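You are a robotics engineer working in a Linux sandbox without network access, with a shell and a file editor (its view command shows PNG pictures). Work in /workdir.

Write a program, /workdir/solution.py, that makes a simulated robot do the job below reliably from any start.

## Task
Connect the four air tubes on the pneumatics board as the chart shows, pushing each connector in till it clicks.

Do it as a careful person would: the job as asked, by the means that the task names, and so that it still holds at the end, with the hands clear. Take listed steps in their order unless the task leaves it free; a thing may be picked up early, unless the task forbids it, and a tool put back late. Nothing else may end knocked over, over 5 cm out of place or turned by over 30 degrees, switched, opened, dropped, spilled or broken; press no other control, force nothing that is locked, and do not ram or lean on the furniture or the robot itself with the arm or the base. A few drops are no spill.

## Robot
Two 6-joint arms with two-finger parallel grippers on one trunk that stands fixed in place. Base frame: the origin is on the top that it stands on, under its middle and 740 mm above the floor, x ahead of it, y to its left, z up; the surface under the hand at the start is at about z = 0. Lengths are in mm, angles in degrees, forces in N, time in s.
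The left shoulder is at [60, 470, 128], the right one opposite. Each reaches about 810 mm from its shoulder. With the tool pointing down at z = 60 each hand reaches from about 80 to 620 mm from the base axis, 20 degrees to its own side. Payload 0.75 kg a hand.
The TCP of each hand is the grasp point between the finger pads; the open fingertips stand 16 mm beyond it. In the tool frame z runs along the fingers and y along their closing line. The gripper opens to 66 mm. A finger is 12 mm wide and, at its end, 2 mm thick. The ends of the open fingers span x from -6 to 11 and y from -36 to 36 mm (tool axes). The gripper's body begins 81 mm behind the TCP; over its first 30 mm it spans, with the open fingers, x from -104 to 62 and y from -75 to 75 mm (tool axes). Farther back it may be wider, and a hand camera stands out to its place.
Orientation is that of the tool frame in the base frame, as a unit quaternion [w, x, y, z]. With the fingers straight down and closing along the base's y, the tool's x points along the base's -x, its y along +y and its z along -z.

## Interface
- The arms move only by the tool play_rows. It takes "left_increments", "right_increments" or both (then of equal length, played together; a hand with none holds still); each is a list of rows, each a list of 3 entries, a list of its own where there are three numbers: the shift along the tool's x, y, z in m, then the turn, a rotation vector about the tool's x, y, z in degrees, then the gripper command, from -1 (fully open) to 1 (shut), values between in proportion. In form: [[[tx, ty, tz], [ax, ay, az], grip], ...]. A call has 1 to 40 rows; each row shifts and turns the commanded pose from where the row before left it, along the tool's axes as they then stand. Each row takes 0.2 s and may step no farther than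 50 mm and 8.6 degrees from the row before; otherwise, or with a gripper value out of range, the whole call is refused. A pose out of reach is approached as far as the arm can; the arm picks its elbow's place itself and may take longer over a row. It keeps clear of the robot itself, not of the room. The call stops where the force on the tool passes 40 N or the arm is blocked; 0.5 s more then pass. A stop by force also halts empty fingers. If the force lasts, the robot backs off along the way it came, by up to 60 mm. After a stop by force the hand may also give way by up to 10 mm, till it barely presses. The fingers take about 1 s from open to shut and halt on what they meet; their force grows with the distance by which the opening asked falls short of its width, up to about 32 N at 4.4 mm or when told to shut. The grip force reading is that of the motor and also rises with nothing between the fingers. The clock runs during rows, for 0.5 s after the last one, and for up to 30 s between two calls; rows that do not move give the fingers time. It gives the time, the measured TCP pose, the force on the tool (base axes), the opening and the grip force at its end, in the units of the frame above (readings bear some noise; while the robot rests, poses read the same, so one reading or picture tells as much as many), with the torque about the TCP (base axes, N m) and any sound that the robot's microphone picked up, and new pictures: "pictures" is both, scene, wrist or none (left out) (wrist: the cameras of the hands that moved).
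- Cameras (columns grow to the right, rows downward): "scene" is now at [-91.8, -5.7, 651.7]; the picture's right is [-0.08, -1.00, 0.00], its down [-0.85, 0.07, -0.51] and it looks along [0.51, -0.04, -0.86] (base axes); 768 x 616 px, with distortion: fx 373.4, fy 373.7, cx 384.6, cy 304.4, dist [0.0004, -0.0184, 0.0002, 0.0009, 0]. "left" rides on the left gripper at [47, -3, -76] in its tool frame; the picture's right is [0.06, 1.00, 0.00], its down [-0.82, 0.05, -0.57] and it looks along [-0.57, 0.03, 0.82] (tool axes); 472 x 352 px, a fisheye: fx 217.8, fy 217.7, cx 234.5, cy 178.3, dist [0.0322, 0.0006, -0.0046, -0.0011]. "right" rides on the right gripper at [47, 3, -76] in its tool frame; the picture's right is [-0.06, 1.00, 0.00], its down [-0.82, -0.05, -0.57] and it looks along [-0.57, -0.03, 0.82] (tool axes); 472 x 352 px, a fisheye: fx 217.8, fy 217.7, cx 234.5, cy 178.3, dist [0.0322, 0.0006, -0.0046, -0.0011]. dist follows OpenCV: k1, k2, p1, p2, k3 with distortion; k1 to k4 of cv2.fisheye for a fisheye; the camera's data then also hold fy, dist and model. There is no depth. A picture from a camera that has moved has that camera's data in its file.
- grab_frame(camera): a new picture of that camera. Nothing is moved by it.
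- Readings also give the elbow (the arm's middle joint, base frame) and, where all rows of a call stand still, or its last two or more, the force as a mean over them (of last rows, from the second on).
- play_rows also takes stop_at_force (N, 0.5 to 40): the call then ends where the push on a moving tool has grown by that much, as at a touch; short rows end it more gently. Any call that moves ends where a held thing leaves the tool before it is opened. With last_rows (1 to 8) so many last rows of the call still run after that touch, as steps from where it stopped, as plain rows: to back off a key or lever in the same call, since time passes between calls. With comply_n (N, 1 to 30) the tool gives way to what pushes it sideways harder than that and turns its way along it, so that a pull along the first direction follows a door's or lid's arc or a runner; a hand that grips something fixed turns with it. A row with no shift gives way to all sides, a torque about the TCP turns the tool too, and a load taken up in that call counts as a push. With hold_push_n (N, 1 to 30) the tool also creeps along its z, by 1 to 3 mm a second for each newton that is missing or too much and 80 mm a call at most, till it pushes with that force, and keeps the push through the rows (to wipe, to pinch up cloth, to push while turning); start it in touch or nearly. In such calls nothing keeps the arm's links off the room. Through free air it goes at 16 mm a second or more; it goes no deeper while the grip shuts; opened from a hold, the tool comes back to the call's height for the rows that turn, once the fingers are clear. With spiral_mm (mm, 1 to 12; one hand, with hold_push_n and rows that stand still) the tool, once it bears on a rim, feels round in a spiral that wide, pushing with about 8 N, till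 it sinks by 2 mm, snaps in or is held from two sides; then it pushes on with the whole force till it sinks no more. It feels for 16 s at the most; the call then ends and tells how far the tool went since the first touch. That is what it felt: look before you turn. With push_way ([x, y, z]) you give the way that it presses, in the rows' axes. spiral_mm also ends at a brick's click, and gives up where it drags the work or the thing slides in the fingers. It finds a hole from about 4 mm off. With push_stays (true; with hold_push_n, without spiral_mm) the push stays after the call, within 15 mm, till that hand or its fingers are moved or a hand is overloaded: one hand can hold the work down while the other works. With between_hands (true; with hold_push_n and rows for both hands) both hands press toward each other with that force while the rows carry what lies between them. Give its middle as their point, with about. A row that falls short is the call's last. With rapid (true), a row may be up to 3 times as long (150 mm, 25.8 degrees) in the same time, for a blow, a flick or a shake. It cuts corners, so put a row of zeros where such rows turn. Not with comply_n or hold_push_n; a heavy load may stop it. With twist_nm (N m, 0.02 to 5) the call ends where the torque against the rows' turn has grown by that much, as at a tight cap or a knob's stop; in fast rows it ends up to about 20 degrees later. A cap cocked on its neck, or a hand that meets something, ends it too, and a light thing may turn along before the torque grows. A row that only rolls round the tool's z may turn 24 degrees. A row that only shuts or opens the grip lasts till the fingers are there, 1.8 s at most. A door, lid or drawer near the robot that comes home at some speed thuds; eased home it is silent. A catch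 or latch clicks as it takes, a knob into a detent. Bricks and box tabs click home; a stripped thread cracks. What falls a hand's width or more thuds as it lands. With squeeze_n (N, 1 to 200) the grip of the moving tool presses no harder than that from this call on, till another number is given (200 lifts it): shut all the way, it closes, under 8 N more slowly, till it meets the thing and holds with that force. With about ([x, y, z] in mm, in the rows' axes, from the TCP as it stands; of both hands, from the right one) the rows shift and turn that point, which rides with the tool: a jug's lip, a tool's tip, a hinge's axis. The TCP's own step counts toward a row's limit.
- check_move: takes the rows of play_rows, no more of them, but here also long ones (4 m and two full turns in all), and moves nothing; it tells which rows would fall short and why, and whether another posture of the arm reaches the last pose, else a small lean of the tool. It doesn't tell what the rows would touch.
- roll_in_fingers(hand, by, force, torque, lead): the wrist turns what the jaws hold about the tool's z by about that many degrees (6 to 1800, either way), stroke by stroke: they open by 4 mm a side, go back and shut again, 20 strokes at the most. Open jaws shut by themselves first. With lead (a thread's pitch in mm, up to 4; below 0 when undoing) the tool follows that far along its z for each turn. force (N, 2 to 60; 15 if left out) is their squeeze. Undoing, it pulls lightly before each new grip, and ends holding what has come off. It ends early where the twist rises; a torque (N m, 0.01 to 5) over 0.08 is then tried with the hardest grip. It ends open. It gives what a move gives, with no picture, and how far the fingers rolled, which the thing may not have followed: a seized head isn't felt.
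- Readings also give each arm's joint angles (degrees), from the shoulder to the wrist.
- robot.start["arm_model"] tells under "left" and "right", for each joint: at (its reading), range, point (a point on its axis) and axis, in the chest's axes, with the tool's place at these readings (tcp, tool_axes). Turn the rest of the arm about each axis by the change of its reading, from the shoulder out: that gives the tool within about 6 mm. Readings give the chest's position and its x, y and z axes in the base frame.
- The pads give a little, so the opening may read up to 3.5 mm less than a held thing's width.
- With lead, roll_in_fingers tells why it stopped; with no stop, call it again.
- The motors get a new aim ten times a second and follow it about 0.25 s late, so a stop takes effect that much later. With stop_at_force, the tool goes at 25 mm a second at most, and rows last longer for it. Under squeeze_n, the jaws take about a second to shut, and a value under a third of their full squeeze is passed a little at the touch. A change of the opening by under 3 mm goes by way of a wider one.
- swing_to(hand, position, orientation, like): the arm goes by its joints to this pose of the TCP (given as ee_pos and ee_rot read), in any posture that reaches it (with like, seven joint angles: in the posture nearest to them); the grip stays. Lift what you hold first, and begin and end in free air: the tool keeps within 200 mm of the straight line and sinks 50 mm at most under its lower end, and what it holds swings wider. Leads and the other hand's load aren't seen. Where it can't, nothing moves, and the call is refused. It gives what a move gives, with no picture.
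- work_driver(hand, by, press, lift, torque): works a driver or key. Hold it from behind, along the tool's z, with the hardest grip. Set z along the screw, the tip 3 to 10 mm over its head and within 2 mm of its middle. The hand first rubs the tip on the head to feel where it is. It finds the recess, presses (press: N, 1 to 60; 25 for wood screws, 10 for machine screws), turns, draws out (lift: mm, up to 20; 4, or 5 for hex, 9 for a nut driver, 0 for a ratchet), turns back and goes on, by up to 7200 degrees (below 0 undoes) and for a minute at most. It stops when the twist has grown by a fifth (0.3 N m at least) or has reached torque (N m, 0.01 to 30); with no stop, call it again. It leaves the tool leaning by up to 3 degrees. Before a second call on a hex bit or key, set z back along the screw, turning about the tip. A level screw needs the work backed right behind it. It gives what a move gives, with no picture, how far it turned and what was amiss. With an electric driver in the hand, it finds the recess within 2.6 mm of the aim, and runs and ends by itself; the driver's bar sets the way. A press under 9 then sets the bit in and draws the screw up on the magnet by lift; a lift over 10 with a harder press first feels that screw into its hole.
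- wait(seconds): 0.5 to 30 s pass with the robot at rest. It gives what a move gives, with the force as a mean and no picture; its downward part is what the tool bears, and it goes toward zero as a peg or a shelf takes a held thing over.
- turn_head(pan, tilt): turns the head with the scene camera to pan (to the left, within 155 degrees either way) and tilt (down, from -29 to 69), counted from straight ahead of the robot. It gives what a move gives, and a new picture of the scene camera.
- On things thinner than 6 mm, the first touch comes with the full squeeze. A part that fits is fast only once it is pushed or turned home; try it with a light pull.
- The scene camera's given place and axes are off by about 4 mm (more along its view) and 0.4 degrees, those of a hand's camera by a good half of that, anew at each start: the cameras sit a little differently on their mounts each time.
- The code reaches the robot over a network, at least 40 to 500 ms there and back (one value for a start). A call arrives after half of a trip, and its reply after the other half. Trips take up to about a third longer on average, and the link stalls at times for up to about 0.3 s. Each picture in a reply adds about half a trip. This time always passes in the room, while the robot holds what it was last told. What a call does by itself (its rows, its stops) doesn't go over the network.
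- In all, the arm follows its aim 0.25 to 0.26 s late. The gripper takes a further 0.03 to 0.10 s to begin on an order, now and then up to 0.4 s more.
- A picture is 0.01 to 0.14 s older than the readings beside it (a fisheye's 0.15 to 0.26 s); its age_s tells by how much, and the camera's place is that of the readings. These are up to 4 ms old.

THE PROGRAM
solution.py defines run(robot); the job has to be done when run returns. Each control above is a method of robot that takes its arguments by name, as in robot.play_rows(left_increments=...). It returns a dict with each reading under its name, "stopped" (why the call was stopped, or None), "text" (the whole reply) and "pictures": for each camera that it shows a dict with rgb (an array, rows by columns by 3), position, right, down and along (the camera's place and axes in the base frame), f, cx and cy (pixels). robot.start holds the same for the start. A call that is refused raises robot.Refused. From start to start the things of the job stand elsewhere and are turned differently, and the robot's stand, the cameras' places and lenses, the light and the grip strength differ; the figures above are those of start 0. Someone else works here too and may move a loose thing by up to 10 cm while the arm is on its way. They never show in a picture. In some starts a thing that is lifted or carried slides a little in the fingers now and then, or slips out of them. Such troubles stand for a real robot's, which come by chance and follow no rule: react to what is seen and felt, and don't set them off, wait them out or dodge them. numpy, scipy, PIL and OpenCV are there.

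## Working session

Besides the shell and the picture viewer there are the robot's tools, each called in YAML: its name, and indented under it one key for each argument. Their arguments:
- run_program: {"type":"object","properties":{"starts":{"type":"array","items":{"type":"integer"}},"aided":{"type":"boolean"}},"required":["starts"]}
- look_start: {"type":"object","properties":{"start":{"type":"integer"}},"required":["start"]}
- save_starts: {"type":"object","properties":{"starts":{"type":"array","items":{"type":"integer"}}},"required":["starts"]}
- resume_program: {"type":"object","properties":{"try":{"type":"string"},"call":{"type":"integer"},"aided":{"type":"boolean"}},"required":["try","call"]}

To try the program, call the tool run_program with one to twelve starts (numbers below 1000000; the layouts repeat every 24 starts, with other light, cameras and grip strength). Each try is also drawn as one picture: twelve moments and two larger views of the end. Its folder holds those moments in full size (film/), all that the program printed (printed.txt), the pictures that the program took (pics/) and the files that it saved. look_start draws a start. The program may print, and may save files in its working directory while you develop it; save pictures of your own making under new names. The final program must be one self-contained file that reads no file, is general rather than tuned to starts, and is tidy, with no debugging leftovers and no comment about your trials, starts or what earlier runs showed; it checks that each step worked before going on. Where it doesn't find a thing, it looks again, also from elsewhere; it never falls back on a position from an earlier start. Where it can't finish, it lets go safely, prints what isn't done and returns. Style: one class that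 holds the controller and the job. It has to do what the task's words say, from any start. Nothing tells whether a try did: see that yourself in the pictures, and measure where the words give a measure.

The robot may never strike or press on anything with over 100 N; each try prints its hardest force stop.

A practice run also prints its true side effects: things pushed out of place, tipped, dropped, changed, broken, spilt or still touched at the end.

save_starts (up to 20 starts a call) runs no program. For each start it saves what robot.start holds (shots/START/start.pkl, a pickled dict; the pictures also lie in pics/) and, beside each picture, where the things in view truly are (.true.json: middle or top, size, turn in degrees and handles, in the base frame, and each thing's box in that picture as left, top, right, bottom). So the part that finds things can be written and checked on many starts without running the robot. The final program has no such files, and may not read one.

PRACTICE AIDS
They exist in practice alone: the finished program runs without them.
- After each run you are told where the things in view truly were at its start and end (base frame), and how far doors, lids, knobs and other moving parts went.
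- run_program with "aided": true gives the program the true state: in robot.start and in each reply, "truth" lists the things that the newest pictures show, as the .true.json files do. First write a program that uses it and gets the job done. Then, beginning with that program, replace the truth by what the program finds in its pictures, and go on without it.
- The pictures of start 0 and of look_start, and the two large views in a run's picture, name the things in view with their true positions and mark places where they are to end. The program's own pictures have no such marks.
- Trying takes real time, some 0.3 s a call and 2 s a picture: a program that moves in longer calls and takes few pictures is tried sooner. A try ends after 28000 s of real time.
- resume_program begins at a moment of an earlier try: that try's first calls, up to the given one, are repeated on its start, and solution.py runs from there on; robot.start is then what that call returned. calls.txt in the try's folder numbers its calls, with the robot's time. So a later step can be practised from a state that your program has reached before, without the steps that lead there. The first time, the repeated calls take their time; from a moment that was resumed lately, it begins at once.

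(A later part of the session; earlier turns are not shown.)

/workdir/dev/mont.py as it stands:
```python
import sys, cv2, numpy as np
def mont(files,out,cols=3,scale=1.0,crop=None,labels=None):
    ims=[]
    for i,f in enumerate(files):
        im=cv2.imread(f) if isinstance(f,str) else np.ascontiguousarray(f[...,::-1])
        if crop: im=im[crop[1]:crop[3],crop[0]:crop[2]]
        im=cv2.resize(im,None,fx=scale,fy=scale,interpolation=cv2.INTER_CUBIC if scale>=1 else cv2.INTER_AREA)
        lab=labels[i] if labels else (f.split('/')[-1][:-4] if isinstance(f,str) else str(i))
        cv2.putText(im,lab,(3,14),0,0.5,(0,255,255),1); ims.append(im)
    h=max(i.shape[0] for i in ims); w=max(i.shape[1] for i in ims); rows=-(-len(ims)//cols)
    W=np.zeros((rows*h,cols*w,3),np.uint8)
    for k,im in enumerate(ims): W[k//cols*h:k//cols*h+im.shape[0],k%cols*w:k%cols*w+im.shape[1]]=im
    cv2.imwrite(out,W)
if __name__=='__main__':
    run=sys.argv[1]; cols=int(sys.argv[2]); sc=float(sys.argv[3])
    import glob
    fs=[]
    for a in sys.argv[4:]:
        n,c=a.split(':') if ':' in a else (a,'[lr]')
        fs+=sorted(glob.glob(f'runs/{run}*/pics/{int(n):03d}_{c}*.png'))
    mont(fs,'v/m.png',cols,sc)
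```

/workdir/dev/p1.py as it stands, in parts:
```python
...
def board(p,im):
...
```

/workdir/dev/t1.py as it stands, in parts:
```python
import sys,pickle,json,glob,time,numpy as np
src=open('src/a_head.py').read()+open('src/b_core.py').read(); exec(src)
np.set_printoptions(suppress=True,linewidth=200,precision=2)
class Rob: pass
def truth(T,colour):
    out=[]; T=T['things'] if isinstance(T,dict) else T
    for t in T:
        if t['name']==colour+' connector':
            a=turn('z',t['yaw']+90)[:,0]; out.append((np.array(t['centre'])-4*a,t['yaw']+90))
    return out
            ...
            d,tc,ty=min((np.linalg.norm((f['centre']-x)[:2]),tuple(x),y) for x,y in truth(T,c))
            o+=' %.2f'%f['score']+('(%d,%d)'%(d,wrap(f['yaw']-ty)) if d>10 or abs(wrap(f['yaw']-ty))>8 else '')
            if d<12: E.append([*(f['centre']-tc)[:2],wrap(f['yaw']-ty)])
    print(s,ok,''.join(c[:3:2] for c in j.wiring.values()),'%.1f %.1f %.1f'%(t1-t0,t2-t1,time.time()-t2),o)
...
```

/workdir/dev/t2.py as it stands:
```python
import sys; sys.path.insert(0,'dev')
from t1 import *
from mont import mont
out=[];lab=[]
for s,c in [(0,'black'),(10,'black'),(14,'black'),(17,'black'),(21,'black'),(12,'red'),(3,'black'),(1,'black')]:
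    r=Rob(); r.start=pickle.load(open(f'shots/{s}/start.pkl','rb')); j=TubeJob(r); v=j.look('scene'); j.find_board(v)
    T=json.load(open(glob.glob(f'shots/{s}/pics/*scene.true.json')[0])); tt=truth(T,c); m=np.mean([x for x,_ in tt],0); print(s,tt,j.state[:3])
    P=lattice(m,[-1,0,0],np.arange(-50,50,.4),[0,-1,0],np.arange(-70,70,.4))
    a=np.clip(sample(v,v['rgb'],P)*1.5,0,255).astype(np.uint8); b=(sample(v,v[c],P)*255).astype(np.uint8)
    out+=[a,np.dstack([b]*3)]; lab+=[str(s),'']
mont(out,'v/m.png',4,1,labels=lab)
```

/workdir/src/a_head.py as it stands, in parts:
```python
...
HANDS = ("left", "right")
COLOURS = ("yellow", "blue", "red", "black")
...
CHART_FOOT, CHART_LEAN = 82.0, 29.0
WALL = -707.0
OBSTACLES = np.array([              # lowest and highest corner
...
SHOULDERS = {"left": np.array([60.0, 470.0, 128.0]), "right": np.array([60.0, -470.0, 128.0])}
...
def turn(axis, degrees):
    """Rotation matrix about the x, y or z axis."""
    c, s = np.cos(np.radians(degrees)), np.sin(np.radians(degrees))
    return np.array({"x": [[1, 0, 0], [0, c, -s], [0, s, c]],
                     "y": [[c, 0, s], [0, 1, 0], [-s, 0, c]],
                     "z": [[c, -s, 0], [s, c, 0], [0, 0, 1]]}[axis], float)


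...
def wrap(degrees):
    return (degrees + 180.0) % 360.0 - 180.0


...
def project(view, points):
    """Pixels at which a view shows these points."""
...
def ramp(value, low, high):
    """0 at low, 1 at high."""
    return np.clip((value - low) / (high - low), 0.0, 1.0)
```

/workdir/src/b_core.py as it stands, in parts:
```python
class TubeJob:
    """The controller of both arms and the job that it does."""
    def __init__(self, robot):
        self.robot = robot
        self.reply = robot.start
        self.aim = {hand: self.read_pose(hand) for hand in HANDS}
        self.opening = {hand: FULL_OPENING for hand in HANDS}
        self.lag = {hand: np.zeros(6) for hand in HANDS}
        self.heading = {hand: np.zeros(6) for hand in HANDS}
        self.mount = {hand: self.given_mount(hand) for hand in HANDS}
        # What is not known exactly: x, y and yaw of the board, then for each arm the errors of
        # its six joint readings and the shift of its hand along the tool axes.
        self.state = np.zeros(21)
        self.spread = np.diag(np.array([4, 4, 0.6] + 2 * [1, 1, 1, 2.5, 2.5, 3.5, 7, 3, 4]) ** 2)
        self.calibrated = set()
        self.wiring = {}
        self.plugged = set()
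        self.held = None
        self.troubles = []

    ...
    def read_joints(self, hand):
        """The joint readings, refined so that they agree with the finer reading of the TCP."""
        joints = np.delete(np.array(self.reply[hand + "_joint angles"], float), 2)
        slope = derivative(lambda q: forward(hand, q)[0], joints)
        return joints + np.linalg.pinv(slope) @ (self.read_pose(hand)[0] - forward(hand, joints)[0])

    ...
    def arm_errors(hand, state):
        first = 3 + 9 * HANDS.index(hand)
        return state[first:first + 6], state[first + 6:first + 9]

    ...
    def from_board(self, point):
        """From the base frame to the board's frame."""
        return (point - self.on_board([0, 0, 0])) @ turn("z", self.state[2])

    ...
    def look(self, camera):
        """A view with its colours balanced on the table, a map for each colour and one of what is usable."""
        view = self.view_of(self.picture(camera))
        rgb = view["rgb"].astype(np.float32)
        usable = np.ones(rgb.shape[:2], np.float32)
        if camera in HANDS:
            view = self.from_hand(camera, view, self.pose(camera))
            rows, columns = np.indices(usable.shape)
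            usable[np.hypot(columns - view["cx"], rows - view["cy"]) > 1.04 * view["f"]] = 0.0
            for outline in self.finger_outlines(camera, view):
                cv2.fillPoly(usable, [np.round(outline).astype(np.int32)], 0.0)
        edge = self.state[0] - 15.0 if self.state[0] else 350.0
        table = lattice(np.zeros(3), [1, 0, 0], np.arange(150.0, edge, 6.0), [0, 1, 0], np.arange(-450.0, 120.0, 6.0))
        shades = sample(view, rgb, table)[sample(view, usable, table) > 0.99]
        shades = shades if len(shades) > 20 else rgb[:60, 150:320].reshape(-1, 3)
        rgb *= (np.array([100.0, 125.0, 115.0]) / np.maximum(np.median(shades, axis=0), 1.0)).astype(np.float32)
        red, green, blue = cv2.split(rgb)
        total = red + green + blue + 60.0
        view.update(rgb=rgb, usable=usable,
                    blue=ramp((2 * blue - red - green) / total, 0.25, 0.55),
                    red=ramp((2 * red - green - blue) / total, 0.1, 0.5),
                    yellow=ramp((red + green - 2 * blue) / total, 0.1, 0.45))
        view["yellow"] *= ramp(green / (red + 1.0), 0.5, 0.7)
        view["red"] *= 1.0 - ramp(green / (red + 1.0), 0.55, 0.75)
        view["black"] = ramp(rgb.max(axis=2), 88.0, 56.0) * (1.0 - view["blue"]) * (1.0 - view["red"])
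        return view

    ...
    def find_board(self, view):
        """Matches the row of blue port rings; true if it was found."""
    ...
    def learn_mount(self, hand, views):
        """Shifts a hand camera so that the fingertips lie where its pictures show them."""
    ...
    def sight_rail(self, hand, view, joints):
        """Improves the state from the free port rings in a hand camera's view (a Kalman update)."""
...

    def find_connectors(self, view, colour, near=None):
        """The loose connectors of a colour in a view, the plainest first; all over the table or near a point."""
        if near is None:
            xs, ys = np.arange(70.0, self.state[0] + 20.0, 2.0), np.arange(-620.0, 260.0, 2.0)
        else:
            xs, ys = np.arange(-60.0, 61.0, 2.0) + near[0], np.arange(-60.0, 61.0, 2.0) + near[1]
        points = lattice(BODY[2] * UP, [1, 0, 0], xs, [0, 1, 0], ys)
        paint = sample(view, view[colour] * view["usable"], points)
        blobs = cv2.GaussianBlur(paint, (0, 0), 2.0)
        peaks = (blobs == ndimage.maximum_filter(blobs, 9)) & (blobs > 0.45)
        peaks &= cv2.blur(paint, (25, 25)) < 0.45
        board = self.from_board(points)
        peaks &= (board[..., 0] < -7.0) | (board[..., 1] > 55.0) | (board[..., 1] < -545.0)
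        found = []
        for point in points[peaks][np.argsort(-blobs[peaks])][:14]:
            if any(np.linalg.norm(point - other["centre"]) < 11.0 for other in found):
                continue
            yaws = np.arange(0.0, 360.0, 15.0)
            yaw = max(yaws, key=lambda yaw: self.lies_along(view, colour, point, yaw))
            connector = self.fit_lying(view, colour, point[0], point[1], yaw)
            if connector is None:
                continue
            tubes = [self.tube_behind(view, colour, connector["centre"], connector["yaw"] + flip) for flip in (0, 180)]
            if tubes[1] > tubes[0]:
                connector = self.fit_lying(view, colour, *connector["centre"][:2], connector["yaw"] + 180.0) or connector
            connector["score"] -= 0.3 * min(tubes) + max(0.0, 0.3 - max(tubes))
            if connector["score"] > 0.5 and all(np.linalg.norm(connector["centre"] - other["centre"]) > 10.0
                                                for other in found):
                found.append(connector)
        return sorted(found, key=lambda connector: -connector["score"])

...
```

View /workdir/v/m.png

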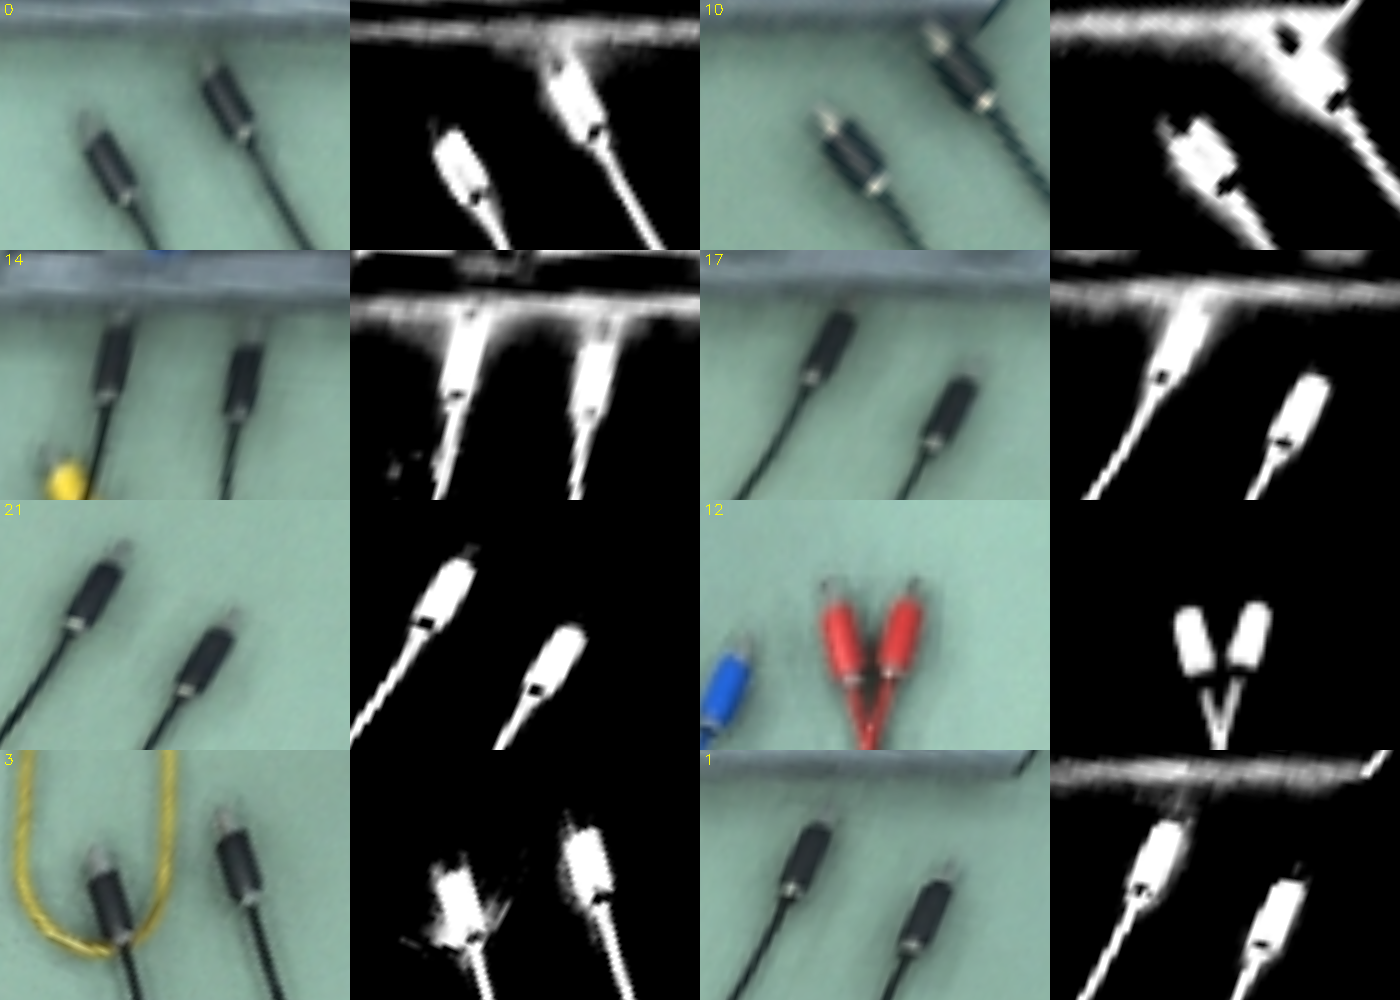

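```bash
cd /workdir; python3 - <<'EOF'
s=open('src/b_core.py').read()
s=s.replace('''        view["black"] = ramp(rgb.max(axis=2), 88.0, 56.0) * (1.0 - view["blue"]) * (1.0 - view["red"])
''','''        level = np.maximum(2 * green - (red + blue) / 2, rgb.max(axis=2) - 10.0)     # shadows stay green
        size = 45 if camera in HANDS else 13
        ground = cv2.morphologyEx(level, cv2.MORPH_CLOSE, cv2.getStructuringElement(cv2.MORPH_ELLIPSE, (size, size)))
        view["black"] = ramp((np.minimum(ground, 135.0) - level) / np.clip(ground - 35.0, 30.0, 100.0), 0.4, 0.75)
        view["black"] *= (1.0 - view["blue"]) * (1.0 - view["red"])
''')
s=s.replace('''        peaks &= (board[..., 0] < -7.0) | (board[..., 1] > 55.0) | (board[..., 1] < -545.0)
''','''        peaks &= (board[..., 0] < -7.0) & (board[..., 1] < (TAPE - 12.0 if colour == "yellow" else TAPE + 40.0))
''')
open('src/b_core.py','w').write(s)
s=open('src/a_head.py').read()
s=s.replace("WALL = -707.0","TAPE, WALL = 88.0, -707.0            # y of the yellow line and of the wall")
open('src/a_head.py','w').write(s)
s=open('dev/t1.py').read()
s=s.replace("a=turn('z',t['yaw']+90)[:,0]; out","t=dict(t); t['yaw']=t['yaw']-180 if flip and abs(wrap(t['yaw']+90))>120 else t['yaw']; a=turn('z',t['yaw']+90)[:,0]; out").replace("def truth(T,colour):","def truth(T,colour,flip=True):").replace("if d>10 or","if d>19 or").replace("if d<12:","if d<19:")
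open('dev/t1.py','w').write(s)
EOF
python3 dev/t1.py; python3 dev/t2.py >/dev/null
```

```text
0 True ylylbububardbard 0.4 0.1 0.4  | yel 0.97 0.97 | blu 0.98 0.98 | red 0.99 0.97 | bla 0.98 0.96 0.64(496,88) 0.53(441,75) 0.53(472,-105)
1 True ylylbububardbard 0.3 0.1 0.2  | yel 0.97 0.97 | blu 0.98 0.97 | red 0.96 0.93 | bla 0.91 0.90 0.52(298,-169)
2 True ylylbububardbard 0.4 0.0 0.5  | yel 0.97 0.97 | blu 0.99 0.98 | red 0.99 0.99 | bla 0.93 0.91 0.57(359,88)
3 True ylylbububardbard 0.4 0.0 0.3  | yel 0.95 0.93 | blu 0.99 0.98 | red 1.00 0.99 | bla 0.99 0.98 0.60(344,-78) 0.60(313,103) 0.52(317,101)
4 True ylylbububardbard 0.4 0.0 0.3  | yel 0.96 0.95 | blu 0.97 0.97 | red 0.99 0.98 | bla 0.97 0.97 0.84(387,74) 0.72(400,74)
5 True ylylbububardbard 0.3 0.0 0.5  | yel 0.98 0.96 | blu 1.00 0.99 | red 0.99 0.99 | bla 0.96 0.93 0.55(263,-79)
6 True ylylbububardbard 0.5 0.1 0.4  | yel 0.95 0.94 | blu 0.93 0.92 | red 0.97 0.97 | bla 0.97 0.97 0.83(310,139)
7 True ylylbububardbard 0.5 0.1 0.4  | yel 0.97 0.96 | blu 0.99 0.98 | red 0.99 0.99 | bla 0.98 0.98 0.71(322,85)
8 True ylylbububardbard 0.5 0.1 0.4  | yel 0.96 0.96 | blu 0.98 0.98 | red 0.99 0.99 | bla 0.98 0.96 0.65(316,121) 0.52(327,119)
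9 True ylylbububardbard 0.5 0.1 0.3  | yel 0.95 0.94 | blu 0.97 0.95 | red 0.98 0.92 | bla 0.99 0.97 0.55(321,117)
10 True ylylbububardbard 0.4 0.0 0.4  | yel 0.97 0.97 | blu 0.98 0.98 | red 0.98 0.96 | bla 0.96 0.79 0.65(304,82) 0.58(305,83)
11 True ylylbububardbard 0.3 0.0 0.4  | yel 0.97 0.97 | blu 0.98 0.98 | red 0.98 0.97 | bla 0.97 0.95 0.60(353,127) 0.56(368,-64)
12 True ylylbububardbard 0.4 0.1 0.4  | yel 0.96 0.96 | blu 0.99 0.99 | red 0.99 0.96 0.60(33,167) | bla 0.99 0.98 0.67(183,129) 0.67(274,131) 0.60(235,29) 0.56(289,133) 0.56(284,134)
13 True ylylbububardbard 0.4 0.1 0.4  | yel 0.95 0.95 0.60(102,24) | blu 0.96 0.96 | red 0.87 0.80 | bla 0.98 0.95
14 True ylylbububardbard 0.4 0.1 0.6  | yel 0.95 0.89 | blu 0.97 0.92 | red 0.98 0.97 | bla 0.94 0.91
15 True ylylbububardbard 0.5 0.0 0.2  | yel 0.96 0.96 | blu 0.98 0.97 | red 0.91 0.84 | bla 0.98 0.96 0.53(292,99)
16 True ylylbububardbard 0.4 0.0 0.5  | yel 0.97 0.96 | blu 1.00 0.99 | red 0.99 0.99 | bla 0.98 0.96 0.63(363,-18) 0.50(292,4)
17 True ylylbububardbard 0.4 0.1 0.3  | yel 0.96 0.96 | blu 0.98 0.96 | red 1.00 0.96 | bla 0.96 0.95 0.63(342,144) 0.62(348,144) 0.57(157,54)
18 True ylylbububardbard 0.4 0.1 0.5  | yel 0.95 0.95 | blu 0.98 0.97 | red 0.99 0.99 | bla 0.97 0.85 0.57(383,152) 0.55(71,30)
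19 True ylylbububardbard 0.4 0.1 0.4  | yel 0.94 0.94 | blu 0.98 0.85 | red 0.85 0.81 | bla 1.00 0.99
20 True ylylbububardbard 0.4 0.0 0.3  | yel 0.96 0.95 | blu 0.98 0.98 | red 0.99 0.99 | bla 0.97 0.97 0.83(259,88)
21 True ylylbububardbard 0.3 0.0 0.5  | yel 0.97 0.97 | blu 0.99 0.99 | red 0.99 0.99 | bla 0.96 0.95 0.70(156,34) 0.51(222,129)
22 True ylylbububardbard 0.4 0.0 0.4  | yel 0.97 0.95 | blu 0.97 0.97 | red 0.98 0.90 | bla 1.00 0.99 0.55(295,101)
23 True ylylbububardbard 0.4 0.1 0.5  | yel 0.95 0.92 | blu 0.99 0.99 | red 0.99 0.98 | bla 0.98 0.96 0.56(309,100) 0.55(319,-79)
192 [-1.56 -0.77  0.59] [5.48 4.69 1.29] [14.8  14.02  4.89]
```

View /workdir/v/m.png

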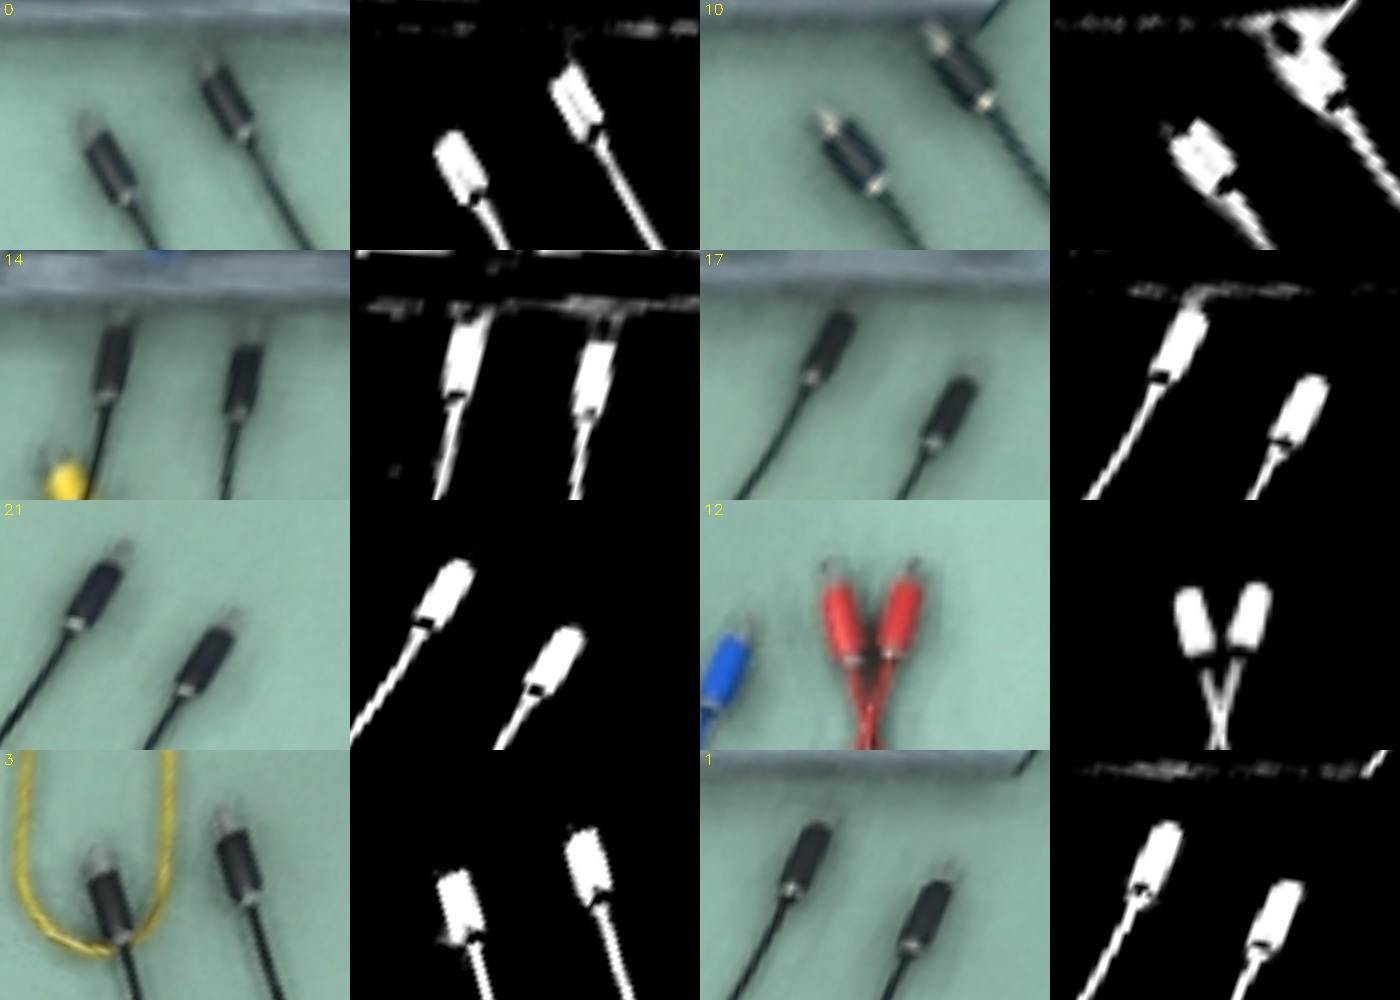

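```bash
cd /workdir; python3 - <<'EOF'
s=open('src/b_core.py').read()
s=s.replace('''        board = self.from_board(points)
        peaks &= (board[..., 0] < -7.0) & (board[..., 1] < (TAPE - 12.0 if colour == "yellow" else TAPE + 40.0))
        found = []
        for point in points[peaks][np.argsort(-blobs[peaks])][:14]:
''','''        found = []
        for point in points[peaks & self.work_area(points, colour)]:
''')
s=s.replace('''            if connector is None:
                continue
''','''            if connector is None or not self.work_area(connector["centre"], colour):
                continue
''')
s=s.replace('''    def find_connectors(self''','''    def work_area(self, points, colour):
        """Whether points lie on the open table in front of the rail, off the tape and the robot's feet."""
        board = self.from_board(points)
        inside = (board[..., 0] < -7.0) & (board[..., 1] < (TAPE - 12.0 if colour == "yellow" else TAPE + 40.0))
        for foot, radius in [(np.zeros(3), 100.0)] + [(shoulder, 125.0) for shoulder in SHOULDERS.values()]:
            inside &= np.linalg.norm((points - foot)[..., :2], axis=-1) > radius
        return inside

    def find_connectors(self''')
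s=s.replace("[4, 4, 0.6]","[6, 6, 0.6]")
open('src/b_core.py','w').write(s)
EOF
cat > dev/t3.py <<'EOF'
import sys; sys.path.insert(0,'dev')
from t1 import *
for s in (0,1,10):
    L=pickle.load(open(f'runs/006_start{s}/log.pkl','rb')); r=Rob(); r.start=L[0][2]; T=r.start['truth']
    j=TubeJob(r); v=j.look('scene'); j.find_board(v); print('board',j.state[:3])
    for h in ('right','left'):
        Rs=[x[2] for x in L if x[0]==h]; n=len(Rs); pick=[int(n*f) for f in ((0.3,0.55,0.1,0.85) if h=='right' else (0.3,0.6,0.9))]
        vs=[];qs=[]
        for k in pick: j.reply=Rs[k]; vs.append(j.look(h)); qs.append(j.read_joints(h))
        m0=j.mount[h][0].copy(); j.learn_mount(h,vs); t0=time.time()
        ns=[j.sight_rail(h,v,q) for v,q in zip(vs,qs)]; j.calibrated.add(h)
        print(s,h,'mount',j.mount[h][0]-m0,ns,'%.1f s'%(time.time()-t0),j.state[:3],*j.arm_errors(h,j.state))
        for rnd in range(2):
            E=[];ns=[]
            for rr in Rs:
                j.reply=rr; v=j.look(h)
                for c in COLOURS:
                    for x,y in truth(T,c):
                        uv=project(v,x)[0]
                        if np.linalg.norm(x-v['origin'])<200 and 130<uv[0]<340 and 35<uv[1]<135:
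                            F=j.find_connectors(v,c,x); F=[f for f in F if np.linalg.norm(f['centre']-x)<25]
                            if not F: print('  miss',c,uv); continue
                            f=F[0]; E.append([*(f['centre']-x)[:2],wrap(f['yaw']-y),f['score']])
                if rnd==0: ns.append(j.sight_rail(h,v,j.read_joints(h)))
            E=np.array(E); print('   ',len(E),'mean',E.mean(0),'sd',E.std(0),'min score',E[:,3].min().round(2),ns)
        print('    end',j.state[:3],*j.arm_errors(h,j.state))
EOF
python3 dev/t3.py
```

```text
board [419. 107.   0.]
0 right mount [-4.18 -0.   -0.37] [3, 3, 0, 0] 0.1 s [418.76 104.68   0.14] [-0.05  0.18  0.3  -0.9   0.98  0.82] [-0.94  0.42  1.04]
    10 mean [-8.06  0.02 -0.61  0.96] sd [1.31 0.94 1.7  0.01] min score 0.94 [3, 0, 0, 2, 3, 2, 0, 3, 3, 5, 4, 3, 4, 2, 3, 4, 3, 3, 2, 5, 5, 4, 2, 3, 4, 5]
    10 mean [-8.53 -1.   -0.59  0.96] sd [0.56 0.74 1.88 0.01] min score 0.95 []
    end [415.53 104.16  -0.28] [ 0.31 -0.42  0.12 -1.21  2.01  2.06] [0.43 0.8  4.21]
0 left mount [-4.42 -1.54  1.67] [0, 0, 4] 0.0 s [414.95 104.71  -0.21] [ 0.61  0.18 -0.04 -1.19  0.15 -4.12] [-1.23 -0.54  0.27]
    10 mean [-5.37 -1.38  1.2   0.96] sd [1.59 1.35 2.38 0.05] min score 0.8 [3, 0, 3, 2, 2, 0, 2, 2, 4, 4]
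    10 mean [-5.53 -1.52  0.98  0.96] sd [0.45 0.83 2.29 0.05] min score 0.8 []
    end [416.8  104.02  -0.38] [ 1.32  0.16 -0.21 -3.56  0.99 -1.88] [-1.35 -1.43  2.1 ]
board [417. 106.   0.]
1 right mount [ 1.33  2.53 -1.69] [0, 3, 0, 0] 0.0 s [417.89 105.29   0.08] [ 0.14 -0.16 -0.14  1.65 -0.59  0.95] [1.04 0.22 0.05]
    7 mean [-0.33  1.62  0.74  0.96] sd [0.58 0.6  0.34 0.  ] min score 0.95 [3, 0, 0, 2, 2, 2, 0, 0, 3, 4, 6, 3, 3, 3, 3, 3, 3, 3, 2, 6, 4, 3, 2, 3, 3, 0]
    7 mean [0.05 1.44 0.74 0.96] sd [0.49 0.62 0.3  0.  ] min score 0.96 []
    end [421.68 107.85   0.47] [-0.29 -0.04 -0.19  1.66 -1.31 -0.51] [ 1.92 -0.01  2.11]
1 left mount [-2.73  0.17 -2.5 ] [0, 0, 6] 0.0 s [421.69 107.81   0.46] [-0.31  0.03 -0.02  0.04  0.43  1.55] [-0.64  0.03  0.14]
    7 mean [-0.53  3.67  0.99  0.94] sd [0.5  0.79 1.27 0.04] min score 0.84 [2, 0, 3, 2, 3, 0, 2, 2, 4, 5]
    8 mean [-0.81  3.97  0.67  0.94] sd [0.3  0.8  0.92 0.04] min score 0.84 []
    end [421.7  107.99   0.45] [-0.15 -0.12  0.1  -0.68  0.49  2.28] [ 0.29 -0.33  1.19]
board [423.   46.    0.5]
10 right mount [-4.82  1.77  5.47] [4, 3, 6, 0] 0.0 s [423.89  49.05   0.08] [ 0.85  0.1  -0.34 -3.15 -1.11  5.51] [ 2.12 -0.86  2.33]
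    13 mean [ 3.56 -4.1   0.52  0.93] sd [0.92 1.85 0.66 0.04] min score 0.83 [5, 2, 5, 2, 3, 2, 2, 4, 3, 6, 6, 4, 3, 3, 3, 4, 3, 2, 3, 5, 3, 3, 3, 2, 0, 3]
    15 mean [ 3.64 -3.32  0.6   0.92] sd [0.53 1.01 0.88 0.06] min score 0.76 []
    end [426.77  52.1    0.07] [ 1.12  0.08 -0.43 -3.5  -1.3   6.  ] [ 1.11 -0.12  4.73]
10 left mount [-1.56  0.24 -2.01] [0, 0, 3] 0.0 s [425.27  53.07   0.21] [-0.81  0.81  0.26 -1.78  0.66 -1.68] [-2.73  0.44  1.9 ]
  miss red [131.98 132.78]
    2 mean [ 0.43 -1.27  2.4   0.81] sd [1.17 1.66 1.01 0.13] min score 0.68 [2, 0, 2, 0, 0, 0, 0, 2, 3, 3]
  miss red [131.3  133.92]
    2 mean [1.   0.03 2.5  0.81] sd [0.81 0.24 1.08 0.13] min score 0.68 []
    end [423.27  54.59   0.42] [-0.85  0.52 -0.62  0.05  3.13 -2.36] [-4.67 -0.85  5.18]
```

```bash
cd /workdir && ls . src dev runs && cat src/a_head.py
```

```text
.:
dev
pics
runs
shots
solution.py
src
start0
v

dev:
ba1.pkl
ba1.py
ba2.pkl
ba2.py
ba3.pkl
ba3.py
ba4.py
base.py
e1.py
e2.py
e3.py
e4.py
e5.py
e6.py
e7.py
e8.py
e9.py
geo.py
jl.py
k1.py
kin.py
mont.py
ortho.py
p1.py
show.py
st.py
st2.py
stiff.py
t1.py
t2.py
t3.py

runs:
003_start1
004_start0
005_start0
006_start0
006_start1
006_start10
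007_start0
008_start0
009_start0
010_start0
011_start0
012_start0

src:
a_head.py
b_core.py
"""Connects the four air tubes on the pneumatics board as the chart shows.

The scene camera finds the board, reads the chart and finds the loose connectors. Each hand
camera is calibrated against its own fingers and against the row of ports. One connector after
the other is then picked from the table, lined up with its port by sight, felt into the bore,
pushed till it clicks and tried with a light pull. Lengths are in mm, angles in degrees.
"""
import cv2
import numpy as np
from scipy import ndimage
from scipy.optimize import least_squares
from scipy.spatial.transform import Rotation

HANDS = ("left", "right")
COLOURS = ("yellow", "blue", "red", "black")
UP = np.array([0.0, 0.0, 1.0])

# The board, in its own frame: origin on the table under the mouth of port G, x into the ports.
PORTS = {"G": 0, "P1": -80, "P2": -125, "1": -215, "4": -260, "2": -305, "A": -385, "B": -485}
PORT_HEIGHT = 42.0
RING_RADIUS, BORE_RADIUS, RING_DEPTH = 6.8, 4.0, 2.5
SEAT_DEPTH = 13.5
CHART_FOOT, CHART_LEAN = 82.0, 29.0
TAPE, WALL = 88.0, -707.0            # y of the yellow line and of the wall
OBSTACLES = np.array([              # lowest and highest corner
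    [[-2, -535, 0], [70, 48, 20]],        # rail
    [[8, -510, 0], [62, 25, 80]],         # blocks
    [[12, -28, 0], [55, 28, 125]],        # gauge
    [[18, -128, 0], [50, -78, 96]],       # supply handle
    [[18, -302, 0], [58, -242, 132]],     # valve lever
    [[-400, 140, 0], [120, 900, 60]],     # the neighbour's things
], float)

# A connector along its axis, from the middle of its coloured body: start, end, radius.
BODY, COLLAR, STEM, TUBE = (-11.5, 11.5, 6.5), (-15.0, -11.5, 4.6), (11.5, 23.0, 3.0), (-32.0, -15.0, 2.6)

# The arms.
SHOULDERS = {"left": np.array([60.0, 470.0, 128.0]), "right": np.array([60.0, -470.0, 128.0])}
MIRROR = {"left": -1.0, "right": 1.0}
UPPER_ARM, FOREARM, HAND_LENGTH = np.array([60.0, 0.0, 300.0]), 300.0, 199.75
FLANGE = np.array([[0.0, 0.0, 1.0], [0.0, 1.0, 0.0], [-1.0, 0.0, 0.0]])
SLACK = np.array([0.3, 0.4, 0.45, 0.15, 0.15, 0.1])         # friction: degrees to either side
SOFTNESS = np.array([0.75, 0.18, 0.25, 0.8, 0.35, 1.0])     # degrees per N m
FULL_OPENING = 66.0
# A finger as the hand camera sees it (tool frame, y from its pad): two corners of its end first.
FINGER = np.array([[8.5, 0.6, 15.5], [-2.5, 0.5, 12.7], [-26.0, 7.0, -56.0], [-26.0, 7.0, -80.0],
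                   [18.5, 70.0, -70.0], [20.0, 70.0, -37.5], [18.5, 10.0, -37.5]])


class Setback(Exception):
    """A step went wrong; the job lets go, looks again and goes on."""


def turn(axis, degrees):
    """Rotation matrix about the x, y or z axis."""
    c, s = np.cos(np.radians(degrees)), np.sin(np.radians(degrees))
    return np.array({"x": [[1, 0, 0], [0, c, -s], [0, s, c]],
                     "y": [[c, 0, s], [0, 1, 0], [-s, 0, c]],
                     "z": [[c, -s, 0], [s, c, 0], [0, 0, 1]]}[axis], float)


def spin(vector):
    """Rotation matrix of a rotation vector in degrees."""
    return Rotation.from_rotvec(vector, degrees=True).as_matrix()


def wrap(degrees):
    return (degrees + 180.0) % 360.0 - 180.0


def attitude(yaw, tilt, roll=0.0):
    """Tool axes with the fingers leaning forward by tilt, rolled about the heading yaw."""
    return turn("z", yaw) @ turn("x", roll) @ turn("y", -tilt) @ np.diag([-1.0, 1.0, -1.0])


def forward(hand, joints):
    """Place and axes of the TCP at these six joint angles."""
    sign = MIRROR[hand]
    axes = turn("z", sign * joints[0]) @ turn("y", joints[1])
    place = SHOULDERS[hand] + axes @ UPPER_ARM
    axes = axes @ turn("y", joints[2] - 90.0)
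    place = place + FOREARM * axes[:, 0]
    axes = axes @ turn("x", sign * joints[3]) @ turn("y", joints[4]) @ turn("x", sign * joints[5])
    return place + HAND_LENGTH * axes[:, 0], axes @ FLANGE


def inverse(hand, place, axes):
    """Joint angles for a TCP pose, with the wrist bent downward; None if out of reach."""
    sign, upper = MIRROR[hand], np.linalg.norm(UPPER_ARM)
    wrist = place - HAND_LENGTH * axes[:, 2] - SHOULDERS[hand]
    span = np.linalg.norm(wrist)
    if not 20.0 < span < upper + FOREARM - 1.0:
        return None
    crank = np.degrees(np.arctan2(UPPER_ARM[0], UPPER_ARM[2]))
    waist = np.degrees(np.arctan2(wrist[1], wrist[0]))
    shoulder = np.degrees(np.arccos(wrist[2] / span)
                          - np.arccos((upper ** 2 + span ** 2 - FOREARM ** 2) / (2 * upper * span))) - crank
    elbow = np.degrees(np.arccos((span ** 2 - upper ** 2 - FOREARM ** 2) / (2 * upper * FOREARM))) + crank
    rest = (turn("z", waist) @ turn("y", shoulder + elbow - 90.0)).T @ axes @ FLANGE.T
    roll, pitch, twist = np.degrees([np.arctan2(rest[1, 0], -rest[2, 0]), np.arccos(np.clip(rest[0, 0], -1, 1)),
                                     np.arctan2(rest[0, 1], rest[0, 2])])
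    return np.array([sign * waist, shoulder, elbow, sign * roll, pitch, sign * twist])


def derivative(function, at, step=1e-3):
    """Numerical Jacobian."""
    here = function(at)
    return np.stack([(function(at + step * unit) - here) / step for unit in np.eye(len(at))], axis=-1)


def project(view, points):
    """Pixels at which a view shows these points."""
    x, y, z = ((np.reshape(points, (-1, 3)) - view["origin"]) @ view["axes"]).T
    k = view["dist"]
    if view["model"] == "fisheye":
        radius = np.hypot(x, y) + 1e-9
        angle = np.arctan2(radius, z)
        scale = angle * np.polyval([k[3], k[2], k[1], k[0], 1.0], angle ** 2) / radius
        a, b = x * scale, y * scale
    else:
        x, y = x / z, y / z
        r2 = x * x + y * y
        scale = np.polyval([k[4], k[1], k[0], 1.0], r2)
        a = x * scale + 2 * k[2] * x * y + k[3] * (r2 + 2 * x * x)
        b = y * scale + 2 * k[3] * x * y + k[2] * (r2 + 2 * y * y)
    return np.stack([a * view["f"] + view["cx"], b * view["fy"] + view["cy"]], axis=1)


def sample(view, image, points):
    """What an image of this view holds at a two-dimensional array of points."""
    pixels = project(view, points).reshape(*points.shape[:2], 2).astype(np.float32)
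    return cv2.remap(image, pixels[..., 0], pixels[..., 1], cv2.INTER_LINEAR)


def lattice(origin, first, first_steps, second, second_steps):
    """A two-dimensional array of points on a plane."""
    return (origin + np.multiply.outer(first_steps, first)[:, None]
            + np.multiply.outer(second_steps, second)[None])


def cylinder(view, centre, axis, part):
    """Pixels of both end circles of a cylinder (start, end, radius) along an axis."""
    side = np.cross(axis, centre - view["origin"] + 1e-6)
    side /= np.linalg.norm(side)
    angles = np.linspace(0.0, 2 * np.pi, 20, endpoint=False)
    rim = part[2] * (np.outer(np.cos(angles), side) + np.outer(np.sin(angles), np.cross(side, axis)))
    return project(view, np.concatenate([centre + part[0] * axis + rim, centre + part[1] * axis + rim]))


def depth_inside(pixels, outline):
    """How far pixels lie inside the convex hull of an outline; negative outside."""
    corners = outline[cv2.convexHull(outline.astype(np.float32), returnPoints=False).ravel()]
    edges = np.roll(corners, -1, axis=0) - corners
    normals = np.stack([-edges[:, 1], edges[:, 0]], axis=1) / (np.linalg.norm(edges, axis=1)[:, None] + 1e-9)
    return (pixels @ normals.T - (corners * normals).sum(axis=1)).min(axis=1)


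def ramp(value, low, high):
    """0 at low, 1 at high."""
    return np.clip((value - low) / (high - low), 0.0, 1.0)
```

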